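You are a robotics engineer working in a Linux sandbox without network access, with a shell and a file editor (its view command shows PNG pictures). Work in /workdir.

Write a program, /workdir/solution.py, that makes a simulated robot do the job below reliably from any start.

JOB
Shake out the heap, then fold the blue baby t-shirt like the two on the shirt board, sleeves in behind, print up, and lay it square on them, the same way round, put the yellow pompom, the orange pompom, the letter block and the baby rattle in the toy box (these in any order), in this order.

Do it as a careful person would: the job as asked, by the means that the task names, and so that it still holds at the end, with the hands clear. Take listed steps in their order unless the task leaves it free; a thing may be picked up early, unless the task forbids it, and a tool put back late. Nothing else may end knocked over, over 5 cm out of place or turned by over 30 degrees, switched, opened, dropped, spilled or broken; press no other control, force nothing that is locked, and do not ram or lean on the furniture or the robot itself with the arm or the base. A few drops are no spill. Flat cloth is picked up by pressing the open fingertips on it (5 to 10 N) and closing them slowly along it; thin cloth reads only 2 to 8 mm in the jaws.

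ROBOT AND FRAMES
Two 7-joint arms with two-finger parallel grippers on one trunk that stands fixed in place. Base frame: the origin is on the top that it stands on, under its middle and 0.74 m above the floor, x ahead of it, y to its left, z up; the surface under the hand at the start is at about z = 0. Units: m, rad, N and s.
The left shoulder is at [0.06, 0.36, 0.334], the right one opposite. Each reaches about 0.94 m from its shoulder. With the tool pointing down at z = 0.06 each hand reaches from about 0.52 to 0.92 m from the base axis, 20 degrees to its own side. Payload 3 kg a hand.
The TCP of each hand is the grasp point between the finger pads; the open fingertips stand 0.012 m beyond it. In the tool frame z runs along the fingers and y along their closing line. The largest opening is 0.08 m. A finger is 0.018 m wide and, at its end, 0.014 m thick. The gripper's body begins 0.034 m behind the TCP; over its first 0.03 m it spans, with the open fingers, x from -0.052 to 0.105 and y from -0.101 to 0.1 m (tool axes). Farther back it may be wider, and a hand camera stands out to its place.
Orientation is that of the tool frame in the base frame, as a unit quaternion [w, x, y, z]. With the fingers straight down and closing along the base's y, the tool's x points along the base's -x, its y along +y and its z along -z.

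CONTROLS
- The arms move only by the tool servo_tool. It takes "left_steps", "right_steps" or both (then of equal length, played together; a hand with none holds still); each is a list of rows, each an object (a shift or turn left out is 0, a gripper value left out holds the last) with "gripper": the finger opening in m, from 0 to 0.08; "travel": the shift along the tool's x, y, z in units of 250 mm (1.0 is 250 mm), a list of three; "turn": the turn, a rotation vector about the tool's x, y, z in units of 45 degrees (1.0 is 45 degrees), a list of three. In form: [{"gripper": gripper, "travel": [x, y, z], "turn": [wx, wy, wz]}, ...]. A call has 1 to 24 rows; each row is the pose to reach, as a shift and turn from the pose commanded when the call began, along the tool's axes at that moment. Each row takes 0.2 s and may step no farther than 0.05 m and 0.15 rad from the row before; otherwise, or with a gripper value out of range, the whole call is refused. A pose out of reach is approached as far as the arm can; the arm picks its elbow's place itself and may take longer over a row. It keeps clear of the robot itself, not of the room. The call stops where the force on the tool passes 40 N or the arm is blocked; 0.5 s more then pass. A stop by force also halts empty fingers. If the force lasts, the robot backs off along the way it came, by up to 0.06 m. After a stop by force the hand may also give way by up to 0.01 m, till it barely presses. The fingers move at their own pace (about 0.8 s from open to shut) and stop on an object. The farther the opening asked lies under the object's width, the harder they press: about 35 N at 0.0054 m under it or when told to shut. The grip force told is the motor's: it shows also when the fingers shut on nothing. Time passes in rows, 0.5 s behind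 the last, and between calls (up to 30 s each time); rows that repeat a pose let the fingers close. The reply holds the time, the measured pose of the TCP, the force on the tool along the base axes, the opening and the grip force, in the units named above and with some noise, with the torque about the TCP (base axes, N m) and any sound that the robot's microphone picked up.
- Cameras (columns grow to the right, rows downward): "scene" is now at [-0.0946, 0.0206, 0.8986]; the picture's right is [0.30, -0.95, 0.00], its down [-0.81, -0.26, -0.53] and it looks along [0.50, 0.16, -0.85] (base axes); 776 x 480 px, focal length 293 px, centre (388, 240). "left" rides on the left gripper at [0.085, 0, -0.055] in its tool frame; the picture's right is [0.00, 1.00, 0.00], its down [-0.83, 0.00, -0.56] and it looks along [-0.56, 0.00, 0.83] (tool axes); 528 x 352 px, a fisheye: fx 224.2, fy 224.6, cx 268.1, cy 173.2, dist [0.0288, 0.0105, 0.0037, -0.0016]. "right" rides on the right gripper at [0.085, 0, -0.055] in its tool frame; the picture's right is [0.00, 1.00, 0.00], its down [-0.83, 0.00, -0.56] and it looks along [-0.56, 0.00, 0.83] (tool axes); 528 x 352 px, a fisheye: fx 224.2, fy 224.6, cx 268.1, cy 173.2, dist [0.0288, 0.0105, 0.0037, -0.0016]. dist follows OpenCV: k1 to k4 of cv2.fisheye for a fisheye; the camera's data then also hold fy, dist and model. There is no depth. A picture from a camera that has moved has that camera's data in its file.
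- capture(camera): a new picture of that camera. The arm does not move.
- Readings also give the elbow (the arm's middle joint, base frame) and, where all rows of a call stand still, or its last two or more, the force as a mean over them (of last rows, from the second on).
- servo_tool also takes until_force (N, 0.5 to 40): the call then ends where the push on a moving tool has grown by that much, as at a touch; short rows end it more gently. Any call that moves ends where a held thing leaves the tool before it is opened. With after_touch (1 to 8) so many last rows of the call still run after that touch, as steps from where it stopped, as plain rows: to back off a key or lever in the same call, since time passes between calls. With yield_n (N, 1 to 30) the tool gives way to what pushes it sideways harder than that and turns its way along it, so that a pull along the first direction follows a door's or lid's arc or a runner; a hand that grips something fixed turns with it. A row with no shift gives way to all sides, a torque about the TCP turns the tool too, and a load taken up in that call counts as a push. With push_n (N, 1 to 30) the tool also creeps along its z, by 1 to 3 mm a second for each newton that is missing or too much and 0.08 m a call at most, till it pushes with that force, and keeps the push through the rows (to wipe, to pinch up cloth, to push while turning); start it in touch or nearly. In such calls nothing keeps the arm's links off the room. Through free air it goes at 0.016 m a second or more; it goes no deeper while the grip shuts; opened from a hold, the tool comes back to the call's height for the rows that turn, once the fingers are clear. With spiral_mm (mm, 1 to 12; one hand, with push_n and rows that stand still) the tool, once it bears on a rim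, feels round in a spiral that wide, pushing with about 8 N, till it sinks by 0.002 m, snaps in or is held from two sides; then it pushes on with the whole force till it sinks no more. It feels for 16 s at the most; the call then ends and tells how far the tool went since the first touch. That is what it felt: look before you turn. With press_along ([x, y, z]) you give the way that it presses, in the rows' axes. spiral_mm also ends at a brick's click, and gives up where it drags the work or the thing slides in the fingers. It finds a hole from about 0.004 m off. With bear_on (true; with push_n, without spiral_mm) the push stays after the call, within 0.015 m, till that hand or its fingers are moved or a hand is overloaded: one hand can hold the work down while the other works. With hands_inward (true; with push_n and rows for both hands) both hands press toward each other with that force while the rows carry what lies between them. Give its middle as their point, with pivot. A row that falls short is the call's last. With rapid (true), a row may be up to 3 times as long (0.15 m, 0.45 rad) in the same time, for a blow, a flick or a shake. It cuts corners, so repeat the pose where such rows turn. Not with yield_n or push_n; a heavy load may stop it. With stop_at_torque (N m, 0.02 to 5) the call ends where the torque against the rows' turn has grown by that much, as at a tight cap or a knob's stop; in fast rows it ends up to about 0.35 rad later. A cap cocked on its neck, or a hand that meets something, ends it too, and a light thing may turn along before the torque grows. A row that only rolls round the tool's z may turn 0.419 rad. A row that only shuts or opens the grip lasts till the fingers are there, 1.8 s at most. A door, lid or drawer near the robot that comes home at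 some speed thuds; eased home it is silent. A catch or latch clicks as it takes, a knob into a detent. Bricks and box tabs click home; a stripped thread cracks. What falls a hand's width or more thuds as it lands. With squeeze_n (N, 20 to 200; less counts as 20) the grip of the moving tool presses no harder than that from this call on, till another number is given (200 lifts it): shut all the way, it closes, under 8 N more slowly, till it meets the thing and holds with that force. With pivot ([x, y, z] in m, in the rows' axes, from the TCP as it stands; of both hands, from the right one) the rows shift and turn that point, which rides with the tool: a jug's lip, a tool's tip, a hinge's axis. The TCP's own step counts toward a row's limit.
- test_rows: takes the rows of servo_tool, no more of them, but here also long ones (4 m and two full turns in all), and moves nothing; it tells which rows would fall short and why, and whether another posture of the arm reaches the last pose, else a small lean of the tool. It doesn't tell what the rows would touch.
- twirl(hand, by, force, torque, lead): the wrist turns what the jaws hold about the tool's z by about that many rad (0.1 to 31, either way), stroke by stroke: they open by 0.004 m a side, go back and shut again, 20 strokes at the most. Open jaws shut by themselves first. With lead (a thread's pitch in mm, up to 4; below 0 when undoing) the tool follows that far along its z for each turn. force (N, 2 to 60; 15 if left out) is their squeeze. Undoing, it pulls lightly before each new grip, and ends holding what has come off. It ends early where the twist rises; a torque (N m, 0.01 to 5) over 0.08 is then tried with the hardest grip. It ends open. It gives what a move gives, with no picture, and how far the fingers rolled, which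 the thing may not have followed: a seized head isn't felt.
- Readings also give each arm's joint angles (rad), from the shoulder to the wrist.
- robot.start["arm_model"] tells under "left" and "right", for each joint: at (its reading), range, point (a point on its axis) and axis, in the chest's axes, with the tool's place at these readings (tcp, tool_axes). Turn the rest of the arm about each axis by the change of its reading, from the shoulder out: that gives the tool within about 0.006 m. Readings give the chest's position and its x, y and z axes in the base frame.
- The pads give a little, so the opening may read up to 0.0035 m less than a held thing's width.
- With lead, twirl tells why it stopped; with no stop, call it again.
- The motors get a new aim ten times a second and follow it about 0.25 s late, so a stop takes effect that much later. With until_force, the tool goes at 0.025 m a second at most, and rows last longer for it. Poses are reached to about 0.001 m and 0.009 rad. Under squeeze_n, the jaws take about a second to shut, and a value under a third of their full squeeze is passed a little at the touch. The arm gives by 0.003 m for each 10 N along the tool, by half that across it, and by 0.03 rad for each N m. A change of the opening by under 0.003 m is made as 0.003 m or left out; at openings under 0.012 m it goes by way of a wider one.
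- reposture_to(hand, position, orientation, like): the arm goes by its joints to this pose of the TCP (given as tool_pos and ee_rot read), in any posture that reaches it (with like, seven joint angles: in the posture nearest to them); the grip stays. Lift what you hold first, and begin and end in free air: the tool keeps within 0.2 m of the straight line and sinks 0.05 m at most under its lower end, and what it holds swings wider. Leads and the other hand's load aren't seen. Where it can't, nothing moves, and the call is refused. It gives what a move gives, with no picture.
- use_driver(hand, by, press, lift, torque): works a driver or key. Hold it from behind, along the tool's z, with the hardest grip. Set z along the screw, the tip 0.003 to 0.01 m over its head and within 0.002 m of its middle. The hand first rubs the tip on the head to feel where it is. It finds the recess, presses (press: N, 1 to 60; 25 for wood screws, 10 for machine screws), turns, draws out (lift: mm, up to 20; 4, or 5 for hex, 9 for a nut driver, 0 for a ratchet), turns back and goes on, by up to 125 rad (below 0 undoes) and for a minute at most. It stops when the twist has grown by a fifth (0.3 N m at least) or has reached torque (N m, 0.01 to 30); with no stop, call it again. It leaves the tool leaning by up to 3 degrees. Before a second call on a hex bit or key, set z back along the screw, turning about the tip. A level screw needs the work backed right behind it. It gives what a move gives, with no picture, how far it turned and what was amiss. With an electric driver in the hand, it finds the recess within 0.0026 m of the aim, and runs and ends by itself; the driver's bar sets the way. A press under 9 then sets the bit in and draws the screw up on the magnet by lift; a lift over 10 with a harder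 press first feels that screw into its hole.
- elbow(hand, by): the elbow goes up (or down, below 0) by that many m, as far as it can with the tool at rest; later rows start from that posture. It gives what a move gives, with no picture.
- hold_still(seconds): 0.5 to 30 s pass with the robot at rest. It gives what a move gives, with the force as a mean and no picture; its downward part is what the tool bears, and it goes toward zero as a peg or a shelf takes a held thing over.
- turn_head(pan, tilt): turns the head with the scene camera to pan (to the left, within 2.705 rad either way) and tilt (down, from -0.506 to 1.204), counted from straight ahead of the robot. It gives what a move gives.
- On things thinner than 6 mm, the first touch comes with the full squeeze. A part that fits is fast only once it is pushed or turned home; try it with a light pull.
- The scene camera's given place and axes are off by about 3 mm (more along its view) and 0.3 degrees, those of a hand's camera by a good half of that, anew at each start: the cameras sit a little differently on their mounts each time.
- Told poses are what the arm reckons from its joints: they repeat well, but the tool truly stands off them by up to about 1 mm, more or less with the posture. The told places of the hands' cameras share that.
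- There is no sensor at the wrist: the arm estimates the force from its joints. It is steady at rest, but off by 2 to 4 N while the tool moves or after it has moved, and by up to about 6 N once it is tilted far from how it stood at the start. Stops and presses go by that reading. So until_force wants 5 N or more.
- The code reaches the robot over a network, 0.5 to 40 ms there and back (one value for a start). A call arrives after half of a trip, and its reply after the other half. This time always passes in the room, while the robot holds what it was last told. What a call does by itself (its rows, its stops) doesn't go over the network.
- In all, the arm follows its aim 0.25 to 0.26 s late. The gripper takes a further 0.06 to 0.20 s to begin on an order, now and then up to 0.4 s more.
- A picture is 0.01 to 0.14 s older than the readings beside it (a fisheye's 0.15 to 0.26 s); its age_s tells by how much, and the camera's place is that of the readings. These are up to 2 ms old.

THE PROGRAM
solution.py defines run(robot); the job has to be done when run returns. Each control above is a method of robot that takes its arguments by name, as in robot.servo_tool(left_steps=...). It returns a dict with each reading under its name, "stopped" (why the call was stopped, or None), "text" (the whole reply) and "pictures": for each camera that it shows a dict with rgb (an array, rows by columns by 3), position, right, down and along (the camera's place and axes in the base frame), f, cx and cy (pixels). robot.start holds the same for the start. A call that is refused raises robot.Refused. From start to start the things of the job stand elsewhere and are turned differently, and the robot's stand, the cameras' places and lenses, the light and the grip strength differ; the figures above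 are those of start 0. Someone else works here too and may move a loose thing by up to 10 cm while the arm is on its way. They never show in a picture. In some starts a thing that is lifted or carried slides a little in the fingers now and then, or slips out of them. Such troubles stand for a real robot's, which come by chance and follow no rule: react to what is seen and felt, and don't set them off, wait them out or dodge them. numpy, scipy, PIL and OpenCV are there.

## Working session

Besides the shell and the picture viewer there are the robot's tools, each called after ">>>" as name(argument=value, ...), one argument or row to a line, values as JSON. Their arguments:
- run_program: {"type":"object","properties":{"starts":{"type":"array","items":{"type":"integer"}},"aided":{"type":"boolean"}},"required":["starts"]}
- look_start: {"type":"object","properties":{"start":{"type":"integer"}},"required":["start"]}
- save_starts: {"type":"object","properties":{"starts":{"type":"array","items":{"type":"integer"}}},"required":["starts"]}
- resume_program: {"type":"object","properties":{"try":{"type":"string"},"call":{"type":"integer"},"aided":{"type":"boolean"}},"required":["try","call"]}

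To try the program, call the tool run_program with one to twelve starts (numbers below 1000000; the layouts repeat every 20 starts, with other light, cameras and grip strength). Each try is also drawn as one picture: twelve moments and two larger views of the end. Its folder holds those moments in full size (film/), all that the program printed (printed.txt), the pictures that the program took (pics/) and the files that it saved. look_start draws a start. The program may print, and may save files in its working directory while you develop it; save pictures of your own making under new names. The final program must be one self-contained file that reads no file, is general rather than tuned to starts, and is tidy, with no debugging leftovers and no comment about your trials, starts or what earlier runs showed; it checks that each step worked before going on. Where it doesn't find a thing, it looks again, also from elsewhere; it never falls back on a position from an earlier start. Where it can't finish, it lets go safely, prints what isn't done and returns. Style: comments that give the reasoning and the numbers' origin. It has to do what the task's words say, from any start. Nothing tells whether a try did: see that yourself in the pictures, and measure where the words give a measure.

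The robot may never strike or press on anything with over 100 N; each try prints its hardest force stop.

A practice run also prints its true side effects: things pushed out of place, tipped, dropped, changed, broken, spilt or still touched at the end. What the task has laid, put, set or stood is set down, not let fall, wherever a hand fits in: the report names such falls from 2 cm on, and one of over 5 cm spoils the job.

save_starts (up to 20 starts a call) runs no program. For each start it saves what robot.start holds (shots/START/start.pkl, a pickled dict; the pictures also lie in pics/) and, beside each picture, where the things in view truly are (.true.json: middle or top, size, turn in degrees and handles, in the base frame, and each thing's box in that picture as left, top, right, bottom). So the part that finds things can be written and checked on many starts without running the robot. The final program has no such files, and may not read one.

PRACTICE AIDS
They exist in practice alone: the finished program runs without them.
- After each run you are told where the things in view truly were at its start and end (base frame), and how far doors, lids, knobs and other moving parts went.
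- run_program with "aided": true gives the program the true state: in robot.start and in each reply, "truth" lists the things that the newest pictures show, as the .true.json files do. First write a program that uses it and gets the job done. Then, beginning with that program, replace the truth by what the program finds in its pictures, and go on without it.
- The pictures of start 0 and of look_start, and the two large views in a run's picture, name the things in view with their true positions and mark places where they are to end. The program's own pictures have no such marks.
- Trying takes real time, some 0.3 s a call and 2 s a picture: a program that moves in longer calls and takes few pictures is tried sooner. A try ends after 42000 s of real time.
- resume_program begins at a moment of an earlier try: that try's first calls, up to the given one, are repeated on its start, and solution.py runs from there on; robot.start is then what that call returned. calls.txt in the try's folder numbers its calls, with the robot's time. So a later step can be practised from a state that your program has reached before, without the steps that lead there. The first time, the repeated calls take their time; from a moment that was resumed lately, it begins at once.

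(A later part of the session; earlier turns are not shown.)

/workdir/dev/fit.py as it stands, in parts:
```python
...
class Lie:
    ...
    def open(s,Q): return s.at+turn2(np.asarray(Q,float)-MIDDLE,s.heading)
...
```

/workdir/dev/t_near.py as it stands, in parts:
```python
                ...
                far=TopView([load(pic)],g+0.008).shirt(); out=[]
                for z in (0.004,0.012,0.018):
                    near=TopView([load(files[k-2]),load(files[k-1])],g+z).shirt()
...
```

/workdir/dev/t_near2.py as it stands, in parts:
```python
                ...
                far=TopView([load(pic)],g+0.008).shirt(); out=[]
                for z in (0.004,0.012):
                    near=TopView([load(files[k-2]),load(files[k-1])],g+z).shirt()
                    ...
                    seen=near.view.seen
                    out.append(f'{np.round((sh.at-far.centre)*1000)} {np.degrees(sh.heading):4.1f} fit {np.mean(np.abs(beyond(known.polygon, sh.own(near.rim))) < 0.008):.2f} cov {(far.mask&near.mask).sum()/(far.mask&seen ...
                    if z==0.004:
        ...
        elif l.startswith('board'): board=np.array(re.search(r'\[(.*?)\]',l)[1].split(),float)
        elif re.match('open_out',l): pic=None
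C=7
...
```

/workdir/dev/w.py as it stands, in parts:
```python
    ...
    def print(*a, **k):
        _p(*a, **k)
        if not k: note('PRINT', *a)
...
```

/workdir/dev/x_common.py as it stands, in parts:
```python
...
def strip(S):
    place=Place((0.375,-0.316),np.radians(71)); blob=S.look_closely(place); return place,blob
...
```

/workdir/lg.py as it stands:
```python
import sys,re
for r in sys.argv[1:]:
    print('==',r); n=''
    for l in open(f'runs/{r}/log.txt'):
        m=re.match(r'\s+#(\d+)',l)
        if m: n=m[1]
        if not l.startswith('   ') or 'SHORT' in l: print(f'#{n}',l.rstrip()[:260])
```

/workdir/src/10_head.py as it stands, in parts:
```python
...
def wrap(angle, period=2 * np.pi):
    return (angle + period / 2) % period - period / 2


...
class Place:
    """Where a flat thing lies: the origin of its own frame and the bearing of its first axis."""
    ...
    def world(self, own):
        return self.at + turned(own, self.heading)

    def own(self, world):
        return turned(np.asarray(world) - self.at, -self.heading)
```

View /workdir/pics/a.png

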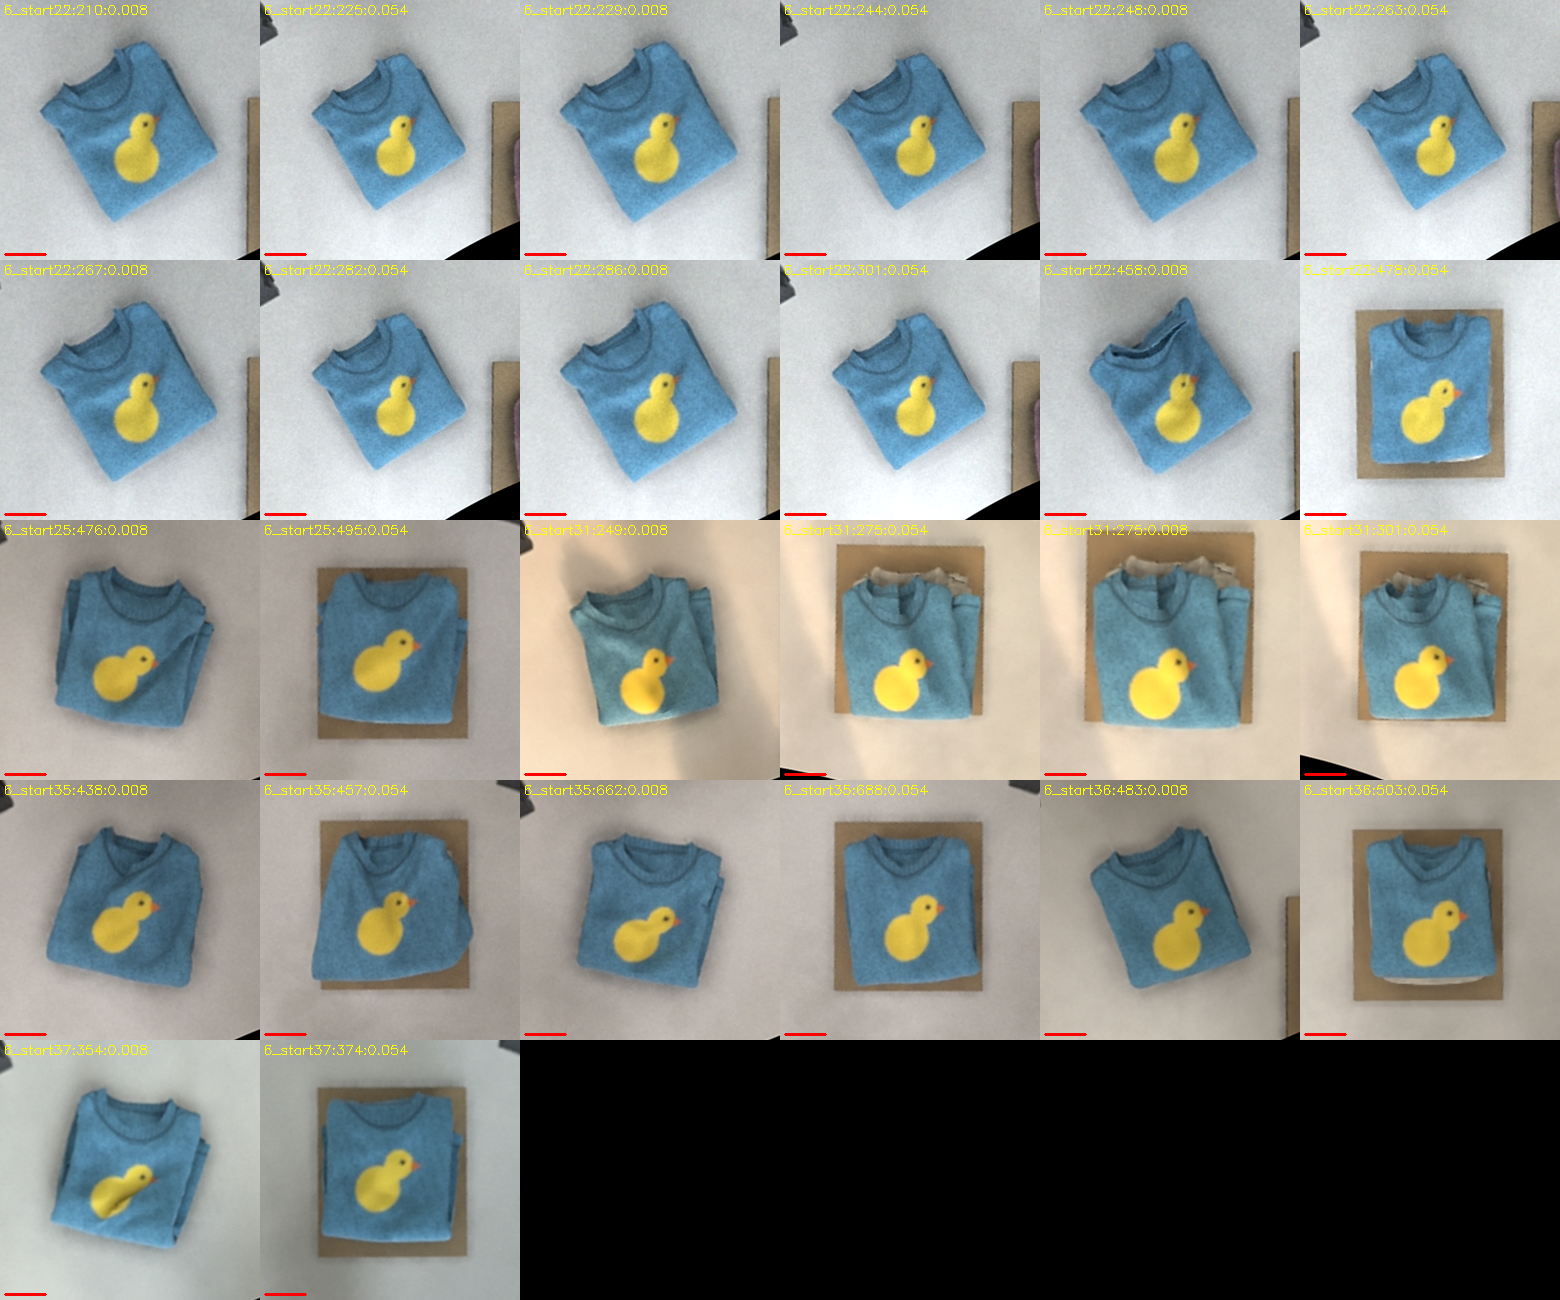

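```bash
cd /workdir; python3 - <<'EOF'
s=open('dev/t_near2.py').read()
s=s.replace("elif re.match('open_out',l): pic=None","elif re.match('open_out|over|slide',l): pic=None\n        if l.startswith('hop to') and pic is None: pic=last\n        if pic: last=pic")
s=s.replace("for z in (0.004,0.012):","for z in (0.004,0.012,0.018):").replace(" cov {(far.mask&near.mask).sum()/(far.mask&seen).sum():.2f} extra {(near.mask&~far.mask).sum()/near.mask.sum():.2f}","")
open('dev/t_near2.py','w').write(s)
EOF
python3 dev/t_near2.py 046_start25 046_start31 046_start35 046_start36 046_start37 | cut -c5-200; ls runs | tr '\n' ' ' | tail -c 900
```

```text
start25 239 strip  [1. 1.]  0.2 fit 0.81 c [-8. -3.] | [ 5. 10.] -0.8 fit 0.59 c [1. 2.] | [0. 2.]  5.3 fit 0.43 c [7. 5.]
start25 250 strip  [ 1. -1.]  0.2 fit 0.77 c [-8. -6.] | [3. 6.]  0.2 fit 0.65 c [ 2. -0.] | [-0.  1.]  4.5 fit 0.43 c [7. 3.]
start25 261 strip  [1. 1.]  0.3 fit 0.81 c [-8. -4.] | [5. 9.] -1.0 fit 0.62 c [1. 1.] | [1. 2.]  5.3 fit 0.44 c [7. 5.]
start25 387 strip  [2. 1.]  0.2 fit 0.79 c [-7. -7.] | [9. 3.] -1.1 fit 0.67 c [2. 1.] | [ 9. -3.] -0.3 fit 0.51 c [7. 7.]
start25 438 bundle [-10.   2.] -0.5 fit 0.85 c [-6.  1.] | [-2.  6.]  0.3 fit 0.81 c [-3.  1.] | [1. 9.]  0.6 fit 0.77 c [-1.  1.]
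start31 177 strip  [-1. -3.]  1.0 fit 0.75 c [14. -1.] | [ 1. -4.]  1.3 fit 0.81 c [ 2. -4.] | [-2. -6.]  5.6 fit 0.47 c [-5. -6.]
start31 222 bundle [-4. -2.] -2.3 fit 0.84 c [-5. -1.] | [-2. -5.]  5.0 fit 0.76 c [-2.  0.] | [ 3. -8.]  2.1 fit 0.72 c [0. 1.]
start31 249 bundle [-1. -2.]  0.9 fit 0.94 c [-1. -2.] | [ 2. -6.] -0.2 fit 0.84 c [ 3. -2.] | [6. 1.] -0.3 fit 0.63 c [ 5. -2.]
start35 161 strip  [6. 6.] -0.0 fit 0.84 c [-2.  1.] | [ 8. -1.] -0.2 fit 0.49 c [4. 5.] | [ 6. -1.] -3.9 fit 0.46 c [9. 8.]
start35 356 strip  [5. 3.]  0.0 fit 0.84 c [ 1. -2.] | [2. 7.]  1.6 fit 0.57 c [10.  5.] | [ 1. 12.]  1.8 fit 0.50 c [16.  9.]
start35 401 bundle [-8.  3.]  1.4 fit 0.83 c [-2.  3.] | [2. 6.]  1.2 fit 0.84 c [1. 3.] | [ 5. 10.]  0.5 fit 0.76 c [4. 2.]
start35 580 strip  [6. 5.] -0.0 fit 0.85 c [-2.  0.] | [12.  5.]  3.6 fit 0.58 c [6. 4.] | [ 0. 13.]  0.7 fit 0.52 c [11.  6.]
start35 621 bundle [-6.  2.]  1.6 fit 0.93 c [-4.  1.] | [-1. -4.]  1.5 fit 0.81 c [-0.  1.] | [ 1. -9.]  0.3 fit 0.75 c [2. 1.]
start36 170 strip  [ 1. -2.]  0.2 fit 0.82 c [9. 2.] | [ 1. -2.] -0.1 fit 0.88 c [ 2. -2.] | [-3.  4.] -0.5 fit 0.56 c [-3. -5.]
start36 405 strip  [-1. -3.]  0.3 fit 0.75 c [16.  1.] | [-2. -9.]  0.1 fit 0.55 c [ 4. -1.] | [  4. -11.]  1.7 fit 0.54 c [-3. -4.]
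start36 446 bundle [-4. -3.]  0.2 fit 0.76 c [-5. -3.] | [-3. -4.] -5.7 fit 0.84 c [-2. -1.] | [ 1. -8.] -1.8 fit 0.74 c [-0. -0.]
start37 151 strip  [ 4. -1.] -0.1 fit 0.88 c [8. 4.] | [ 2. -2.] -1.1 fit 0.78 c [-2. -3.] | [ 3. -3.]  4.3 fit 0.46 c [-7. -6.]
start37 278 strip  [6. 2.]  0.2 fit 0.86 c [ 0. -1.] | [ 6. -1.] -1.4 fit 0.76 c [8. 3.] | [14. -6.] -0.4 fit 0.54 c [13.  5.]
start37 324 bundle [-4.  2.]  4.4 fit 0.87 c [-3.  1.] | [-1. -3.]  0.9 fit 0.81 c [-0.  1.] | [ 1. -7.]  0.4 fit 0.76 c [2. 1.]
rt16 026_start16 027_start0 027_start18 027_start2 027_start3 027_start7 027_start8 028_start16 029_start16 030_start16 031_start0 031_start18 031_start2 031_start3 031_start7 031_start8 032_start16 033_start11 033_start16 033_start18 033_start2 033_start7 033_start8 034_start11 034_start16 034_start18 034_start2 034_start7 034_start9 035_start0 035_start11 035_start12 035_start16 035_start2 035_start5 036_start0 036_start11 036_start14 036_start16 036_start5 036_start6 037_start0 037_start11 037_start17 037_start2 037_start5 037_start7 038_start12 038_start13 038_start18 038_start3 038_start5 038_start8 039_start8 040_start8 041_start8 042_start8 043_start1 043_start10 043_start14 043_start4 043_start6 043_start9 044_start4 045_start0 045_start11 045_start15 045_start16 045_start17 045_start19 045_start2 045_start7 046_start22 046_start25 046_start31 046_start35 046_start36 046_start37 
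```

```bash
cd /workdir; for s in 25 31 35 36 37; do python3 lg.py 046_start$s | grep -E "==|SETBACK|strip|bundle|side .* edges|again|over \[|slide cloth|PRINT|hop to" | sed 's/grips.*//; s/  */ /g' | cut -c1-130; done
```

```text
== 046_start25
#111 side 1 edges [0.129 0.128 0.125 0.121 0.151 0.15 0.147 0.135]
#139 SETBACK the shirt is not where it was left
#199 side 1 edges [0.129 0.129 0.13 0.13 0.171 0.193 0.198 0.16 ]
#215 side 1 edges [0.078 0.079 0.08 0.081 0.082 0.082 0.085 0.083]
#215 side -1 edges [0.127 0.128 0.128 0.129 0.16 0.178 0.172 0.165]
#227 side -1 edges [0.084 0.083 0.082 0.08 0.079 0.078 0.079 0.084]
#227 strip [ 0.442 -0.227] 39.3 sides [0.334 0.16 ] fill 0.99
#227 slide cloth to [ 0.43 -0.215] 30.0 goal [ 0.43 -0.215] 30.0
#233 strip [ 0.435 -0.218] 32.6 sides [0.33 0.164] fill 0.98
#239 SETBACK there is no room for the hand at the edge of the shirt
#244 strip [ 0.435 -0.216] 32.5 sides [0.329 0.164] fill 0.98
#250 SETBACK there is no room for the hand at the edge of the shirt
#255 strip [ 0.435 -0.217] 32.6 sides [0.329 0.164] fill 0.98
#261 SETBACK there is no room for the hand at the edge of the shirt
#266 strip [ 0.435 -0.217] 32.6 sides [0.33 0.164] fill 0.98
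#266 SETBACK the shirt did not fold across
#353 side 1 edges [0.127 0.13 0.13 0.13 0.164 0.191 0.199 0.162]
#369 side 1 edges [0.079 0.079 0.08 0.08 0.079 0.079 0.081 0.081]
#369 side -1 edges [0.129 0.128 0.129 0.131 0.176 0.2 0.204 0.164]
#381 side -1 edges [0.079 0.079 0.079 0.078 0.077 0.077 0.078 0.078]
#381 strip [ 0.441 -0.219] 40.1 sides [0.335 0.155] fill 0.99
#399 bundle [ 0.36 -0.291] 224.1 sides [0.178 0.177] fill 0.93 duck [-0.032 0.005] 712 
#399 slide cloth to [ 0.424 -0.211] 304.0 goal [ 0.46 -0.165] -10.0
#405 bundle [ 0.421 -0.212] 302.9 sides [0.177 0.178] fill 0.93 duck [-0.031 0.005] 684 
#405 slide cloth to [ 0.46 -0.165] 350.0 goal [ 0.46 -0.165] -10.0
#411 bundle [ 0.457 -0.165] 348.7 sides [0.177 0.178] fill 0.93 duck [-0.03 0.006] 690 
#432 bundle [ 0.457 -0.165] 349.4 sides [0.177 0.179] fill 0.93 duck [-0.031 0.006] 684 
#434 hop to [ 0.416 -0.453] -0.0 leans [0.32, 0.24, 0.32, 0.24] costs [0.013 0.013]
#450 bundle [ 0.42 -0.451] 358.1 sides [0.177 0.176] fill 0.93 duck [-0.016 0.009] 740 
#452 over [-0.003 0.005 0.003 0.008] turn -1.7
== 046_start31
#143 side 1 edges [0.127 0.127 0.125 0.125 0.174 0.2 0.201 0.157]
#159 side 1 edges [0.076 0.072 0.071 0.071 0.074 0.076 0.077 0.078]
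#159 side -1 edges [0.123 0.124 0.125 0.127 0.138 0.154 0.156 0.151]
#171 side -1 edges [0.066 0.067 0.067 0.067 0.067 0.065 0.063 0.07 ]
#171 strip [ 0.48 -0.261] 200.1 sides [0.329 0.143] fill 0.97
#181 again left
#194 bundle [ 0.569 -0.238] 19.9 sides [0.168 0.162] fill 0.91 duck [-0.041 0.011] 635 
#194 slide cloth to [ 0.43 -0.182] 10.0 goal [ 0.43 -0.182] 10.0
#200 bundle [ 0.431 -0.182] 8.6 sides [0.168 0.164] fill 0.91 duck [-0.041 0.01 ] 656 
#216 bundle [ 0.432 -0.182] 8.6 sides [0.167 0.164] fill 0.91 duck [-0.041 0.01 ] 657 
#218 hop to [ 0.393 -0.464] -1.0 leans [0.32, 0.24, 0.32, 0.24] costs [0.013 0.013]
#226 again left right
#240 bundle [ 0.366 -0.465] 359.1 sides [0.167 0.162] fill 0.94 duck [-0.04 0.011] 680 
#242 over [ 0.022 0. -0.033 -0.001] turn 0.1
#245 hop to [ 0.394 -0.464] -1.0 leans [0.32, 0.24, 0.32, 0.24] costs [0.078 0.016]
#253 again left right
#257 SETBACK a hand did not get down to the cloth
#265 bundle [ 0.378 -0.466] 361.1 sides [0.168 0.165] fill 0.92 duck [-0.037 0.014] 696 
#267 over [ 0.01 0.002 -0.02 -0.001] turn 2.0
== 046_start35
#126 side 1 edges [0.128 0.128 0.127 0.126 0.141 0.158 0.151 0.144]
#142 side 1 edges [0.069 0.071 0.07 0.07 0.069 0.069 0.075 0.082]
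#142 side -1 edges [0.118 0.121 0.122 0.127 0.172 0.192 0.199 0.153]
#154 side -1 edges [0.076 0.079 0.079 0.08 0.081 0.084 0.086 0.085]
#154 strip [ 0.425 -0.153] 30.0 sides [0.331 0.166] fill 0.91
#173 bundle [ 0.336 -0.214] 210.7 sides [0.175 0.188] fill 0.88 duck [-0.032 -0. ] 656 
#173 SETBACK the shirt is not folded neatly
#274 side 1 edges [0.124 0.123 0.121 0.118 0.151 0.161 0.157 0.143]
#290 side 1 edges [0.12 0.117 0.104 0.094 0.086 0.082 0.09 0.093]
#302 side 1 edges [0.068 0.076 0.08 0.083 0.084 0.08 0.091 0.093]
#314 side 1 edges [0.07 0.076 0.08 0.084 0.085 0.087 0.086 0.077]
#314 side -1 edges [0.125 0.127 0.127 0.126 0.165 0.179 0.166 0.146]
#326 side -1 edges [0.092 0.089 0.086 0.083 0.08 0.076 0.087 0.087]
#338 side -1 edges [0.085 0.082 0.084 0.083 0.082 0.078 0.091 0.09 ]
#350 side -1 edges [0.085 0.084 0.085 0.087 0.087 0.086 0.081 0.073]
#350 strip [ 0.459 -0.19 ] 31.2 sides [0.33 0.165] fill 0.94
#367 bundle [ 0.366 -0.25 ] 212.4 sides [0.177 0.173] fill 0.91 duck [-0.024 0.009] 675 
#367 slide cloth to [ 0.415 -0.199] 293.0 goal [ 0.45 -0.163] -10.0
#373 bundle [ 0.413 -0.199] 292.5 sides [0.175 0.172] fill 0.92 duck [-0.024 0.005] 692 
#373 slide cloth to [ 0.45 -0.163] 350.0 goal [ 0.45 -0.163] -10.0
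#379 bundle [ 0.448 -0.163] 348.3 sides [0.175 0.172] fill 0.92 duck [-0.023 0.006] 701 
#395 bundle [ 0.448 -0.164] 348.0 sides [0.175 0.172] fill 0.92 duck [-0.023 0.006] 701 
#397 hop to [ 0.394 -0.457] 1.0 leans [0.32, 0.24, 0.32, 0.24] costs [0.014 0.014]
#413 bundle [ 0.391 -0.449] 5.0 sides [0.173 0.192] fill 0.86 duck [-0.023 0.007] 687 
#415 over [ 0.003 0.009 -0.005 0.017] turn 4.6
#415 SETBACK the shirt is not folded neatly
#546 side 1 edges [0.118 0.12 0.123 0.124 0.137 0.165 0.174 0.162]
#562 side 1 edges [0.071 0.072 0.073 0.074 0.074 0.077 0.08 0.08 ]
#562 side -1 edges [0.126 0.127 0.127 0.126 0.153 0.16 0.157 0.147]
#574 side -1 edges [0.077 0.076 0.074 0.073 0.072 0.07 0.075 0.08 ]
#574 strip [ 0.424 -0.155] 29.0 sides [0.331 0.15 ] fill 0.96
#592 bundle [ 0.334 -0.202] 210.8 sides [0.169 0.153] fill 0.98 duck [-0.037 0.003] 621 
#592 slide cloth to [ 0.401 -0.179] 291.0 goal [ 0.45 -0.163] -10.0
#598 bundle [ 0.398 -0.182] 288.2 sides [0.171 0.158] fill 0.96 duck [-0.035 0.002] 625 
#598 slide cloth to [ 0.45 -0.163] 350.0 goal [ 0.45 -0.163] -10.0
#604 bundle [ 0.446 -0.164] 348.9 sides [0.169 0.159] fill 0.97 duck [-0.032 0.002] 630 
#614 bundle [ 0.446 -0.164] 348.5 sides [0.169 0.159] fill 0.96 duck [-0.032 0.002] 632 
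#617 hop to [ 0.393 -0.455] -0.0 leans [0.32, 0.24, 0.32, 0.24] costs [0.013 0.013]
#625 again left
#639 bundle [ 0.388 -0.458] 3.5 sides [0.175 0.153] fill 0.99 duck [-0.025 0.001] 688 
#641 over [ 0.004 0. -0.008 -0.007] turn 3.5
== 046_start36
#112 side 1 edges [0.128 0.124 0.121 0.119 0.158 0.189 0.188 0.139]
#128 side 1 edges [0.095 0.09 0.086 0.081 0.077 0.079 0.08 0.08 ]
#135 SETBACK the cloth is not in the jaws
#140 side 1 edges [0.08 0.082 0.083 0.082 0.08 0.081 0.082 0.081]
#140 side -1 edges [0.124 0.125 0.127 0.13 0.183 0.212 0.214 0.159]
#152 side -1 edges [0.092 0.088 0.085 0.081 0.079 0.082 0.085 0.084]
#164 side -1 edges [0.073 0.081 0.083 0.084 0.082 0.084 0.085 0.084]
#164 strip [ 0.44 -0.202] 208.6 sides [0.33 0.162] fill 0.98
#181 bundle [ 0.514 -0.158] 29.7 sides [0.155 0.174] fill 0.99 duck [-0.039 0.011] 707 
#181 SETBACK the shirt is not folded neatly
#294 SETBACK the cloth is not in the jaws
#371 side 1 edges [0.126 0.127 0.128 0.13 0.14 0.164 0.159 0.155]
#387 side 1 edges [0.069 0.069 0.07 0.069 0.07 0.069 0.07 0.068]
#387 side -1 edges [0.13 0.129 0.129 0.129 0.132 0.163 0.156 0.146]
#399 side -1 edges [0.064 0.068 0.071 0.071 0.071 0.072 0.075 0.083]
#399 strip [ 0.487 -0.215] 200.5 sides [0.334 0.143] fill 0.97
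#417 bundle [ 0.579 -0.182] 19.4 sides [0.17 0.148] fill 0.97 duck [-0.038 0. ] 781 
#417 slide cloth to [ 0.53 -0.107] 20.0 goal [ 0.53 -0.107] 20.0
#423 bundle [ 0.531 -0.107] 19.6 sides [0.17 0.15] fill 0.97 duck [-0.037 -0.001] 770 
#439 bundle [ 0.531 -0.107] 20.0 sides [0.17 0.15] fill 0.97 duck [-0.037 -0. ] 765 
#442 hop to [ 0.429 -0.358] 0.0 leans [0.32, 0.24, 0.32, 0.24] costs [0.013 0.013]
#458 bundle [ 0.435 -0.362] 2.1 sides [0.167 0.147] fill 0.97 duck [-0.033 0. ] 760 
#460 over [-0.013 -0.003 0.003 -0.009] turn 2.1
== 046_start37
#105 side 1 edges [0.133 0.134 0.128 0.129 0.177 0.204 0.204 0.158]
#121 side 1 edges [0.13 0.129 0.104 0.081 0.08 0.079 0.08 0.079]
#133 side 1 edges [0.08 0.085 0.085 0.084 0.081 0.08 0.081 0.079]
#133 side -1 edges [0.111 0.113 0.114 0.116 0.156 0.176 0.184 0.168]
#145 side -1 edges [0.075 0.074 0.073 0.072 0.068 0.068 0.069 0.068]
#145 strip [ 0.428 -0.227] 211.3 sides [0.33 0.152] fill 0.97
#162 bundle [ 0.509 -0.177] 27.7 sides [0.16 0.158] fill 0.98 duck [-0.039 0.008] 711 
#162 SETBACK the shirt is not folded neatly
#244 side 1 edges [0.128 0.128 0.129 0.129 0.132 0.163 0.158 0.149]
#260 side 1 edges [0.076 0.077 0.077 0.076 0.073 0.073 0.076 0.078]
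#260 side -1 edges [0.127 0.126 0.128 0.129 0.145 0.153 0.158 0.151]
#272 side -1 edges [0.078 0.078 0.078 0.078 0.075 0.074 0.077 0.078]
#272 strip [ 0.425 -0.188] 27.9 sides [0.331 0.151] fill 0.99
#289 bundle [ 0.325 -0.234] 212.6 sides [0.172 0.167] fill 0.95 duck [-0.033 0.009] 586 
#289 slide cloth to [ 0.398 -0.197] 293.0 goal [ 0.45 -0.17] -10.0
#295 bundle [ 0.394 -0.196] 291.9 sides [0.172 0.168] fill 0.95 duck [-0.031 0.01 ] 560 
#295 slide cloth to [ 0.45 -0.16] 350.0 goal [ 0.45 -0.16] -10.0
#301 bundle [ 0.448 -0.161] 348.7 sides [0.173 0.167] fill 0.95 duck [-0.029 0.01 ] 562 
#317 bundle [ 0.449 -0.161] 348.5 sides [0.173 0.167] fill 0.95 duck [-0.03 0.01] 558 
#320 hop to [ 0.392 -0.459] 0.0 leans [0.32, 0.24, 0.32, 0.24] costs [0.013 0.013]
#336 bundle [ 0.395 -0.457] 360.1 sides [0.174 0.162] fill 0.96 duck [-0.015 0.01 ] 703 
#338 over [-0.004 -0.002 -0. 0.001] turn -0.1
```

```bash
cd /workdir; cat > dev/t_cf.py <<'EOF'
# cross folds: where the hands pinched and let go, in the strip's axes, and where the bundle's ends came to lie
import sys,re,glob
for f in sorted(glob.glob('/workdir/src/1*.py')): exec(open(f).read())
np.set_printoptions(precision=0,suppress=True,linewidth=200)
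arr=lambda s: np.array(re.split('[ ,]+',s.strip()),float)
for r in sys.argv[1:]:
    L=open(f'runs/{r}/log.txt').read().split('\n'); st=None
    for i,l in enumerate(L):
        if l.startswith('strip'):
            m=re.match(r'strip \[(.*?)\] (\S+) sides \[(.*?)\]',l); st=Place(arr(m[1]),np.radians(float(m[2]))); ss=arr(m[3]); i0=i
        if l.startswith('bundle') and st:
            m=re.match(r'bundle \[(.*?)\] (\S+) sides \[(.*?)\] fill (\S+) duck \[(.*?)\]',l); b=Place(arr(m[1]),np.radians(float(m[2]))); bs=arr(m[3]); d=arr(m[5])
            k=max(j for j in range(i0,i) if 'push_n' in L[j])
            rows=[x for x in L[k:i] if ' l:[' in x and ' r:[' in x]
            if len(rows)<4: st=None; continue
            pos=lambda x: np.array([st.own(arr(p)[:2]) for p in re.findall(r'[lr]:\[(.*?)\]',x)])
            w=lambda x: [float(v) for v in re.findall(r' w([\d.]+)',x)]
            rel=next(j for j,x in enumerate(rows) if min(w(x))>12)
            print(r[:3],r[9:].rjust(2),'h%4d'%np.degrees(st.heading),'strip',ss*1000,'pinch',pos(rows[1])[:,0]*1000,'w',np.array(w(rows[1]))*10,'end',pos(rows[rel])[:,0]*1000,'wipe',pos(rows[rel+1])[:,0]*1000,'bundle',bs*1000,'fold %.0f collar %.0f duck %.0f'%tuple(1000*st.own(b.world([(-bs[0]/2,0),(bs[0]/2,0),d]))[:,0]),'turn %.0f'%np.degrees(wrap(b.heading-st.heading-np.pi)), 'fill',m[4])
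            st=None
EOF
python3 dev/t_cf.py $(cd runs; ls -d 043* 045* 046*) | sed 's/\.\]/]/g; s/\. / /g; s/  */ /g' | sort -k4,4 -s | awk '{print}' | sort -t h -k2,2n
```

```text
046 37 h 27 strip [331 151] pinch [132 132] w [41 25] end [-149 -149] wipe [-178 -179] bundle [172 167] fold -24 collar -196 duck -76 turn 5 fill 0.95
045 19 h 29 strip [328 157] pinch [131 134] w [51 23] end [-156 -159] wipe [-181 -189] bundle [172 164] fold -12 collar -184 duck -58 turn 2 fill 0.95
046 35 h 29 strip [331 150] pinch [136 127] w [38 35] end [-151 -142] wipe [-182 -172] bundle [169 153] fold -17 collar -186 duck -64 turn 2 fill 0.98
046 35 h 29 strip [331 166] pinch [122 132] w [42 28] end [-140 -149] wipe [-170 -181] bundle [175 188] fold -20 collar -195 duck -76 turn 1 fill 0.88
045 19 h 30 strip [329 168] pinch [126 129] w [39 31] end [-152 -156] wipe [-182 -185] bundle [169 179] fold -17 collar -186 duck -69 turn -3 fill 0.95
043 1 h 31 strip [331 158] pinch [135 132] w [46 38] end [-174 -172] wipe [-205 -202] bundle [181 173] fold -32 collar -212 duck -110 turn -2 fill 0.91
043 10 h 31 strip [336 159] pinch [110 125] w [50 46] end [-152 -167] wipe [-182 -197] bundle [177 169] fold -29 collar -205 duck -83 turn 4 fill 0.95
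045 0 h 31 strip [331 167] pinch [138 136] w [38 34] end [-164 -161] wipe [-194 -191] bundle [172 187] fold -21 collar -193 duck -76 turn 1 fill 0.91
046 35 h 31 strip [330 165] pinch [135 139] w [32 42] end [-151 -155] wipe [-181 -185] bundle [177 173] fold -22 collar -199 duck -86 turn 1 fill 0.91
045 15 h 32 strip [334 164] pinch [133 127] w [30 33] end [-158 -151] wipe [-188 -182] bundle [177 175] fold -21 collar -198 duck -79 turn -1 fill 0.96
046 25 h 40 strip [335 155] pinch [129 139] w [40 42] end [-148 -156] wipe [-177 -185] bundle [178 177] fold -20 collar -197 duck -76 turn 4 fill 0.93
045 17 h 197 strip [329 157] pinch [134 130] w [31 31] end [-160 -154] wipe [-189 -185] bundle [173 153] fold -25 collar -197 duck -85 turn 1 fill 0.99
043 9 h 199 strip [330 151] pinch [133 127] w [38 42] end [-177 -172] wipe [-208 -202] bundle [176 162] fold -33 collar -209 duck -93 turn 5 fill 0.94
045 11 h 199 strip [329 156] pinch [131 124] w [35 25] end [-157 -150] wipe [-186 -180] bundle [177 158] fold -25 collar -202 duck -81 turn 2 fill 0.94
045 11 h 200 strip [323 156] pinch [148 126] w [31 44] end [-160 -139] wipe [-190 -169] bundle [165 163] fold -23 collar -188 duck -76 turn -1 fill 0.93
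046 36 h 200 strip [334 143] pinch [127 146] w [30 23] end [-145 -162] wipe [-175 -187] bundle [170 148] fold -13 collar -183 duck -60 turn -1 fill 0.97
043 6 h 203 strip [325 149] pinch [125 119] w [14 29] end [-171 -165] wipe [-202 -188] bundle [177 174] fold -27 collar -204 duck -87 turn 3 fill 0.93
045 16 h 203 strip [334 140] pinch [140 142] w [26 23] end [-164 -166] wipe [-194 -196] bundle [176 155] fold -21 collar -197 duck -78 turn -1 fill 0.95
043 4 h 207 strip [323 146] pinch [129 116] w [22 37] end [-171 -156] wipe [-200 -186] bundle [176 156] fold -23 collar -199 duck -81 turn 2 fill 0.96
043 14 h 208 strip [334 149] pinch [128 132] w [41 53] end [-168 -172] wipe [-197 -202] bundle [176 176] fold -33 collar -209 duck -93 turn 0 fill 0.91
046 36 h 208 strip [330 162] pinch [134 123] w [27 42] end [-150 -138] wipe [-179 -168] bundle [155 174] fold -9 collar -164 duck -47 turn 1 fill 0.99
046 22 h 210 strip [333 154] pinch [132 137] w [39 42] end [-148 -152] wipe [-178 -181] bundle [172 157] fold -21 collar -193 duck -78 turn 1 fill 0.98
043 10 h 211 strip [329 141] pinch [139 124] w [34 40] end [-167 -152] wipe [-197 -183] bundle [189 145] fold -29 collar -218 duck -97 turn -1 fill 0.95
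046 22 h 211 strip [327 147] pinch [126 128] w [31 36] end [-143 -144] wipe [-174 -174] bundle [162 146] fold -18 collar -180 duck -68 turn 0 fill 0.95
046 37 h 211 strip [330 152] pinch [134 136] w [29 23] end [-150 -153] wipe [-180 -182] bundle [160 158] fold -15 collar -175 duck -57 turn -4 fill 0.98
045 7 h 215 strip [331 152] pinch [131 144] w [34 32] end [-155 -169] wipe [-186 -199] bundle [170 162] fold -21 collar -191 duck -77 turn -1 fill 0.94
045 2 h 218 strip [333 145] pinch [161 150] w [34 41] end [-169 -158] wipe [-199 -187] bundle [173 172] fold -18 collar -190 duck -75 turn -3 fill 0.92
```

```bash
cd /workdir; ls bak | tr '\n' ' '; grep -r "^SIDE_EDGE" bak/src_04*/55_model.py | cut -c1-140; cat > dev/t_sf.py <<'EOF'
import sys,re,numpy as np
np.set_printoptions(precision=1,suppress=True,linewidth=200)
arr=lambda s: np.array(re.split('[ ,]+',s.strip()),float)
D=[]
for r in sys.argv[1:]:
    last=None
    for l in open(f'runs/{r}/log.txt'):
        if l.startswith('close: flat True'): h=float(re.search(r'\] (\S+) costs',l)[1]); last=None
        if l.startswith('SETBACK'): last=None
        m=re.match(r'side (\S+) edges \[(.*?)\]',l)
        if m:
            e=arr(m[2])*1000; s=int(m[1])
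            if last and last[0]==s and last[1][4:].max()>135: D.append((last[1][4:].max(),s,h%360>150,*e,last[1][:3].mean(),r))
            last=(s,e)
for d in sorted(D): print('%3.0f %2d %d'%d[:3],np.array(d[3:11]).astype(int),'hem %.0f'%d[11],d[12])
A=np.array([d[:12] for d in D],float)
for name,cols in (('lower',slice(3,6)),('mid',slice(6,9)),('top',slice(9,11))):
    y=A[:,cols].mean(1); ok=y<96; X=np.c_[np.ones(len(A)),A[:,0]-178,A[:,1],A[:,2]-.5]
    c=np.linalg.lstsq(X[ok],y[ok],rcond=None)[0]; print(name,np.round(c,2),'sd',y[ok].std().round(1),'res',(y-X@c)[ok].std().round(1))
EOF
python3 dev/t_sf.py $(cd runs; ls -d 045* 046*) | sed 's/  */ /g'
```

```text
src_012 src_014 src_015 src_024 src_026 src_030 src_033 src_034 src_037 src_038 src_043 src_045 src_046 bak/src_043/55_model.py:SIDE_EDGE, SIDE_CREASE = 0.074, np.array([(0, 0.069), (0.32, 0.086)])
bak/src_045/55_model.py:SIDE_EDGE, SIDE_CREASE = 0.074, np.array([(0, 0.069), (0.32, 0.086)])
bak/src_046/55_model.py:SIDE_EDGE, SIDE_CREASE = 0.074, np.array([(0, 0.069), (0.32, 0.086)])
151 -1 0 [74 75 74 74 72 70 68 72] hem 124 045_start19
156 -1 1 [66 67 67 67 67 65 63 70] hem 124 046_start31
156 -1 1 [73 73 72 72 71 70 69 77] hem 121 045_start16
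158 -1 0 [78 78 78 78 75 74 77 78] hem 127 046_start37
158 -1 1 [124 124 96 73 71 69 68 72] hem 129 045_start11
158 1 0 [69 71 70 70 69 69 75 82] hem 128 046_start35
158 1 1 [93 88 71 66 67 69 69 74] hem 128 045_start16
158 1 1 [97 93 87 85 81 76 74 66] hem 126 045_start2
159 -1 1 [59 62 63 67 68 69 70 77] hem 127 046_start22
160 -1 0 [77 76 74 73 72 70 75 80] hem 127 046_start35
161 1 0 [120 117 104 94 86 82 90 93] hem 123 046_start35
161 1 1 [78 76 73 74 74 74 81 87] hem 128 045_start11
162 1 0 [88 87 85 82 79 77 78 75] hem 124 045_start19
163 -1 1 [64 68 71 71 71 72 75 83] hem 129 046_start36
163 1 0 [76 77 77 76 73 73 76 78] hem 128 046_start37
163 1 1 [70 71 71 71 72 72 76 82] hem 129 046_start22
164 1 1 [69 69 70 69 70 69 70 68] hem 127 046_start36
167 -1 1 [52 57 60 61 64 68 74 81] hem 125 045_start11
167 -1 1 [94 89 83 78 69 62 60 60] hem 126 045_start7
168 1 0 [86 84 81 76 75 74 73 73] hem 126 045_start19
169 -1 1 [68 69 71 71 73 74 79 83] hem 123 046_start22
169 1 1 [78 79 80 80 80 80 84 86] hem 128 045_start17
173 1 1 [100 93 83 77 75 72 71 69] hem 128 045_start16
174 -1 1 [64 66 68 69 70 73 78 83] hem 125 045_start17
174 1 0 [71 72 73 74 74 77 80 80] hem 120 046_start35
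175 1 1 [85 83 76 73 71 71 76 82] hem 126 045_start11
178 -1 0 [84 83 82 80 79 78 79 84] hem 128 046_start25
179 -1 0 [87 86 82 78 74 71 70 70] hem 127 045_start0
179 -1 0 [92 89 86 83 80 76 87 87] hem 126 046_start35
182 1 0 [89 85 81 79 78 75 75 77] hem 127 045_start0
184 -1 1 [75 74 73 72 68 68 69 68] hem 113 046_start37
184 1 1 [79 79 78 77 77 75 74 74] hem 128 045_start7
189 1 1 [95 90 86 81 77 79 80 80] hem 124 046_start36
198 1 0 [78 79 80 81 82 82 85 83] hem 129 046_start25
198 1 0 [96 92 89 83 82 80 81 83] hem 127 045_start15
199 -1 0 [76 79 79 80 81 84 86 85] hem 120 046_start35
199 -1 0 [87 87 84 84 83 83 84 83] hem 122 045_start15
199 1 0 [79 79 80 80 79 79 81 81] hem 129 046_start25
200 -1 1 [68 67 68 68 68 68 68 68] hem 124 045_start16
201 1 1 [76 72 71 71 74 76 77 78] hem 126 046_start31
203 -1 0 [84 83 82 81 81 81 83 83] hem 127 045_start19
204 -1 0 [79 79 79 78 77 77 78 78] hem 129 046_start25
204 1 1 [130 129 104 81 80 79 80 79] hem 132 046_start37
205 -1 1 [66 64 64 64 65 65 67 67] hem 123 045_start2
205 1 1 [76 76 77 78 78 78 78 78] hem 128 046_start22
214 -1 1 [92 88 85 81 79 82 85 84] hem 125 046_start36
lower [78.2 0.1 2.8 -5.3] sd 8.7 res 7.7
mid [75.2 0.1 1.6 -5. ] sd 5.3 res 3.9
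top [77.3 0.1 1.2 -4.6] sd 6.4 res 5.6
```

```bash
cd /workdir; sed -n '/#222 /,/#236 /p;/#249 /,/#258 /p' runs/046_start31/log.txt | sed 's/stopped in row.*/STOP/; s/ e0\.[0-9]*//g; s/\[[0-9]*s t=[0-9.]*\]//' | cut -c1-150; echo; sed -n '/#621 /,/#634 /p' runs/046_start35/log.txt | sed 's/stopped in row.*/STOP/; s/ e0\.[0-9]*//g; s/\[[0-9]*s t=[0-9.]*\]//' | cut -c1-150; cat dev/grips.py | head -40
```

```text
   #222 pic right
   #223  3 l:[0.488,-0.096,0.045] Fz-0 w56.2 r:[0.51,-0.244,0.045] Fz0 w55.9  
   #224  4 until_force l:[0.487,-0.104,0.02] Fz2 w56.2 r:[0.507,-0.238,0.019] Fz-0 w55.9 STOP
   #225  7 push_n l:[0.46,-0.11,0.019] Fz6 w6.2 r:[0.48,-0.241,0.017] Fz7 w4.6  
   #226  1 l:[0.459,-0.11,0.02] Fz3 w4.6 r:[0.479,-0.241,0.017] Fz3 w3.8  
again left right
   #227  1 l:[0.46,-0.11,0.018] Fz1 w18.6 r:[0.479,-0.241,0.017] Fz-0 w17.8  
   #228  6 l:[0.459,-0.11,0.108] Fz-1 w39.4 r:[0.478,-0.241,0.106] Fz-2 w39.7  
   #229  2 l:[0.488,-0.096,0.045] Fz0 w63.5 r:[0.511,-0.243,0.045] Fz1 w63.7  
   #230  4 until_force l:[0.485,-0.104,0.024] Fz0 w63.5 r:[0.505,-0.238,0.022] Fz-0 w63.7 STOP
   #231  7 push_n l:[0.454,-0.109,0.018] Fz3 w5.9 r:[0.473,-0.242,0.017] Fz2 w2.7  
   #232  1 l:[0.453,-0.109,0.019] Fz2 w5.9 r:[0.473,-0.243,0.018] Fz-0 w2.7  
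   #233  24 l:[0.332,-0.395,0.168] Fz-1 w3.8 r:[0.332,-0.528,0.167] Fz-0 w2.7  
   #234  7 l:[0.419,-0.397,0.073] Fz1 w3.8 r:[0.416,-0.528,0.073] Fz1 w2.7  
   #235  1 l:[0.419,-0.397,0.073] Fz0 w17.8 r:[0.416,-0.528,0.072] Fz0 w16.7  
   #236  6 l:[0.45,-0.396,0.162] Fz-0 w39.7 r:[0.446,-0.53,0.162] Fz-3 w39.7  
   #249 pic right
   #250  3 l:[0.435,-0.392,0.09] Fz-1 w55.6 r:[0.434,-0.54,0.09] Fz-0 w55.6  
   #251  4 until_force l:[0.432,-0.398,0.065] Fz1 w55.6 r:[0.431,-0.533,0.064] Fz-0 w55.9 STOP
      WHY  | [0.98, 1.46, 0.32, 0.45, -0.04, 1.03, -0.59] [-0.18, 0.27, -0.26, 2.52, 0.43, 0.61, -2.38] [0.22, 0.08, 0.29] [0.22, -0.41, 0.62]
   #252  7 push_n l:[0.43,-0.398,0.062] Fz2 w55.6 r:[0.43,-0.533,0.061] Fz3 w55.9  SHORT
      WHY  | [0.98, 1.47, 0.32, 0.46, -0.04, 1.03, -0.58] [-0.19, 0.28, -0.26, 2.52, 0.44, 0.6, -2.39] [0.22, 0.08, 0.29] [0.22, -0.41, 0.62]
   #253  1 l:[0.431,-0.398,0.066] Fz3 w3.0 r:[0.43,-0.532,0.063] Fz4 w3.5  
again left right
   #254  1 l:[0.432,-0.398,0.064] Fz3 w17.0 r:[0.43,-0.532,0.064] Fz-1 w17.3  
   #255  6 l:[0.431,-0.399,0.153] Fz1 w40.2 r:[0.43,-0.532,0.152] Fz-1 w40.5  
   #256  2 l:[0.435,-0.391,0.09] Fz-0 w64.0 r:[0.433,-0.541,0.091] Fz-0 w64.5  
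   #257  4 until_force l:[0.434,-0.391,0.089] Fz-1 w64.0 r:[0.43,-0.538,0.082] Fz1 w64.5  SHORT
      WHY  | [0.94, 1.38, 0.34, 0.56, 0.02, 1.07, -0.61] [-0.18, 0.25, -0.29, 2.48, 0.3, 0.73, -2.27] [0.23, 0.08, 0.32] [0.21, -0.41, 0.62]
SETBACK a hand did not get down to the cloth
   #258  1 l:[0.434,-0.391,0.089] Fz-1 w40.2 r:[0.431,-0.538,0.082] Fz1 w40.5  

   #621 pic right
   #622  3 l:[0.528,-0.103,0.045] Fz2 w56.0 r:[0.498,-0.248,0.045] Fz-1 w56.0  
   #623  4 until_force l:[0.523,-0.11,0.02] Fz1 w56.0 r:[0.495,-0.242,0.019] Fz3 w56.0 STOP
   #624  7 push_n l:[0.496,-0.105,0.019] Fz7 w4.6 r:[0.469,-0.236,0.018] Fz5 w8.4  
   #625  1 l:[0.496,-0.105,0.019] Fz6 w4.6 r:[0.468,-0.236,0.018] Fz2 w8.4  
again left
   #626  1 l:[0.496,-0.105,0.02] Fz1 w18.5  
   #627  6 l:[0.494,-0.104,0.108] Fz-0 w39.5  
   #628  2 l:[0.527,-0.102,0.045] Fz2 w63.7  
   #629  4 until_force l:[0.521,-0.109,0.023] Fz-0 w63.7 STOP
   #630  7 push_n l:[0.49,-0.103,0.018] Fz3 w6.6  
   #631  1 l:[0.488,-0.103,0.02] Fz3 w3.8  
   #632  24 l:[0.308,-0.386,0.191] Fz-0 w3.8 r:[0.315,-0.519,0.191] Fz-1 w8.0  
   #633  9 l:[0.417,-0.388,0.075] Fz2 w3.8 r:[0.425,-0.52,0.073] Fz1 w8.0  
   #634  1 l:[0.417,-0.387,0.074] Fz2 w17.8 r:[0.425,-0.52,0.073] Fz0 w22.0  
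# grips.py kind run... : top view at each 'strip'/'bundle' note followed by a two-handed pinch, with the fingers drawn
import sys,re,glob,os,json
for f in sorted(glob.glob('/workdir/src/[1-2]*.py')): exec(open(f).read())
from PIL import Image
HALF=float(os.environ.get('H',0.1)); N=int(os.environ.get('N',300)); tiles=[]
for r in sys.argv[2:]:
    files=sorted(f for f in glob.glob(f'runs/{r}/pics/*.png') if '/000_' not in f); k=0; pic=None; down=None
    for l in open(f'runs/{r}/log.txt'):
        if re.match(r'\s+#\d+ pic',l): k+=1
        if l.startswith(sys.argv[1]): pic=files[k-1]
        elif re.match('strip|bundle|open_out',l): pic=None
        hs=re.findall(r'[lr]:(\[[^\]]*\]) Fz\S+ w(\S+)',l)
        if pic and len(hs)==2 and 'until_force' in l: down=[np.array(json.loads(h[0])) for h in hs]
        if pic and len(hs)==2 and 'push_n' in l:
            shut=[np.array(json.loads(h[0])) for h in hs]
            p=json.load(open(pic[:-4]+'.json')); p['rgb']=np.array(Image.open(pic).convert('RGB'))
            c=(shut[0]+shut[1])[:2]/2; o=np.mean([d[:2]-s[:2] for d,s in zip(down,shut)],0); o/=np.linalg.norm(o); t=np.array([-o[1],o[0]])
            a=HALF-2*HALF/N*np.arange(N); g=c-0.03*o+a[:,None,None]*o+a[None,:,None]*t
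            u,v=project(p,np.dstack([g,np.full((N,N),0.012)]))
            im=np.clip(cv2.remap(p['rgb'],np.float32(u-.5),np.float32(v-.5),cv2.INTER_CUBIC)*1.3,0,255).astype(np.uint8)
            px=lambda q:(int((HALF-(q-c)@t)*N/2/HALF),int((HALF-(q-c+0.03*o)@o)*N/2/HALF))
            for d,s,h in zip(down,shut,hs):
                for base,sg in ((s[:2],-1),(2*d[:2]-s[:2],1)):
                    cv2.rectangle(im,px(base+0.009*t),px(base-0.009*t+sg*0.014*o),(255,0,0) if float(h[1])<2.3 else (0,255,0),1)
                x,y=px(s[:2]); cv2.putText(im,f'{h[1]} z{s[2]*1000:.0f}',(x-35,y+45),0,0.45,(255,255,255),1)
            cv2.putText(im,r+' '+l.split()[0],(3,14),0,0.45,(255,255,0),1); tiles.append(im); pic=None
cols=int(os.environ.get('C',5)); tiles+=[0*tiles[0]]*(-len(tiles)%cols)
Image.fromarray(np.vstack([np.hstack(tiles[i:i+cols]) for i in range(0,len(tiles),cols)])).save('/workdir/pics/a.png')
```

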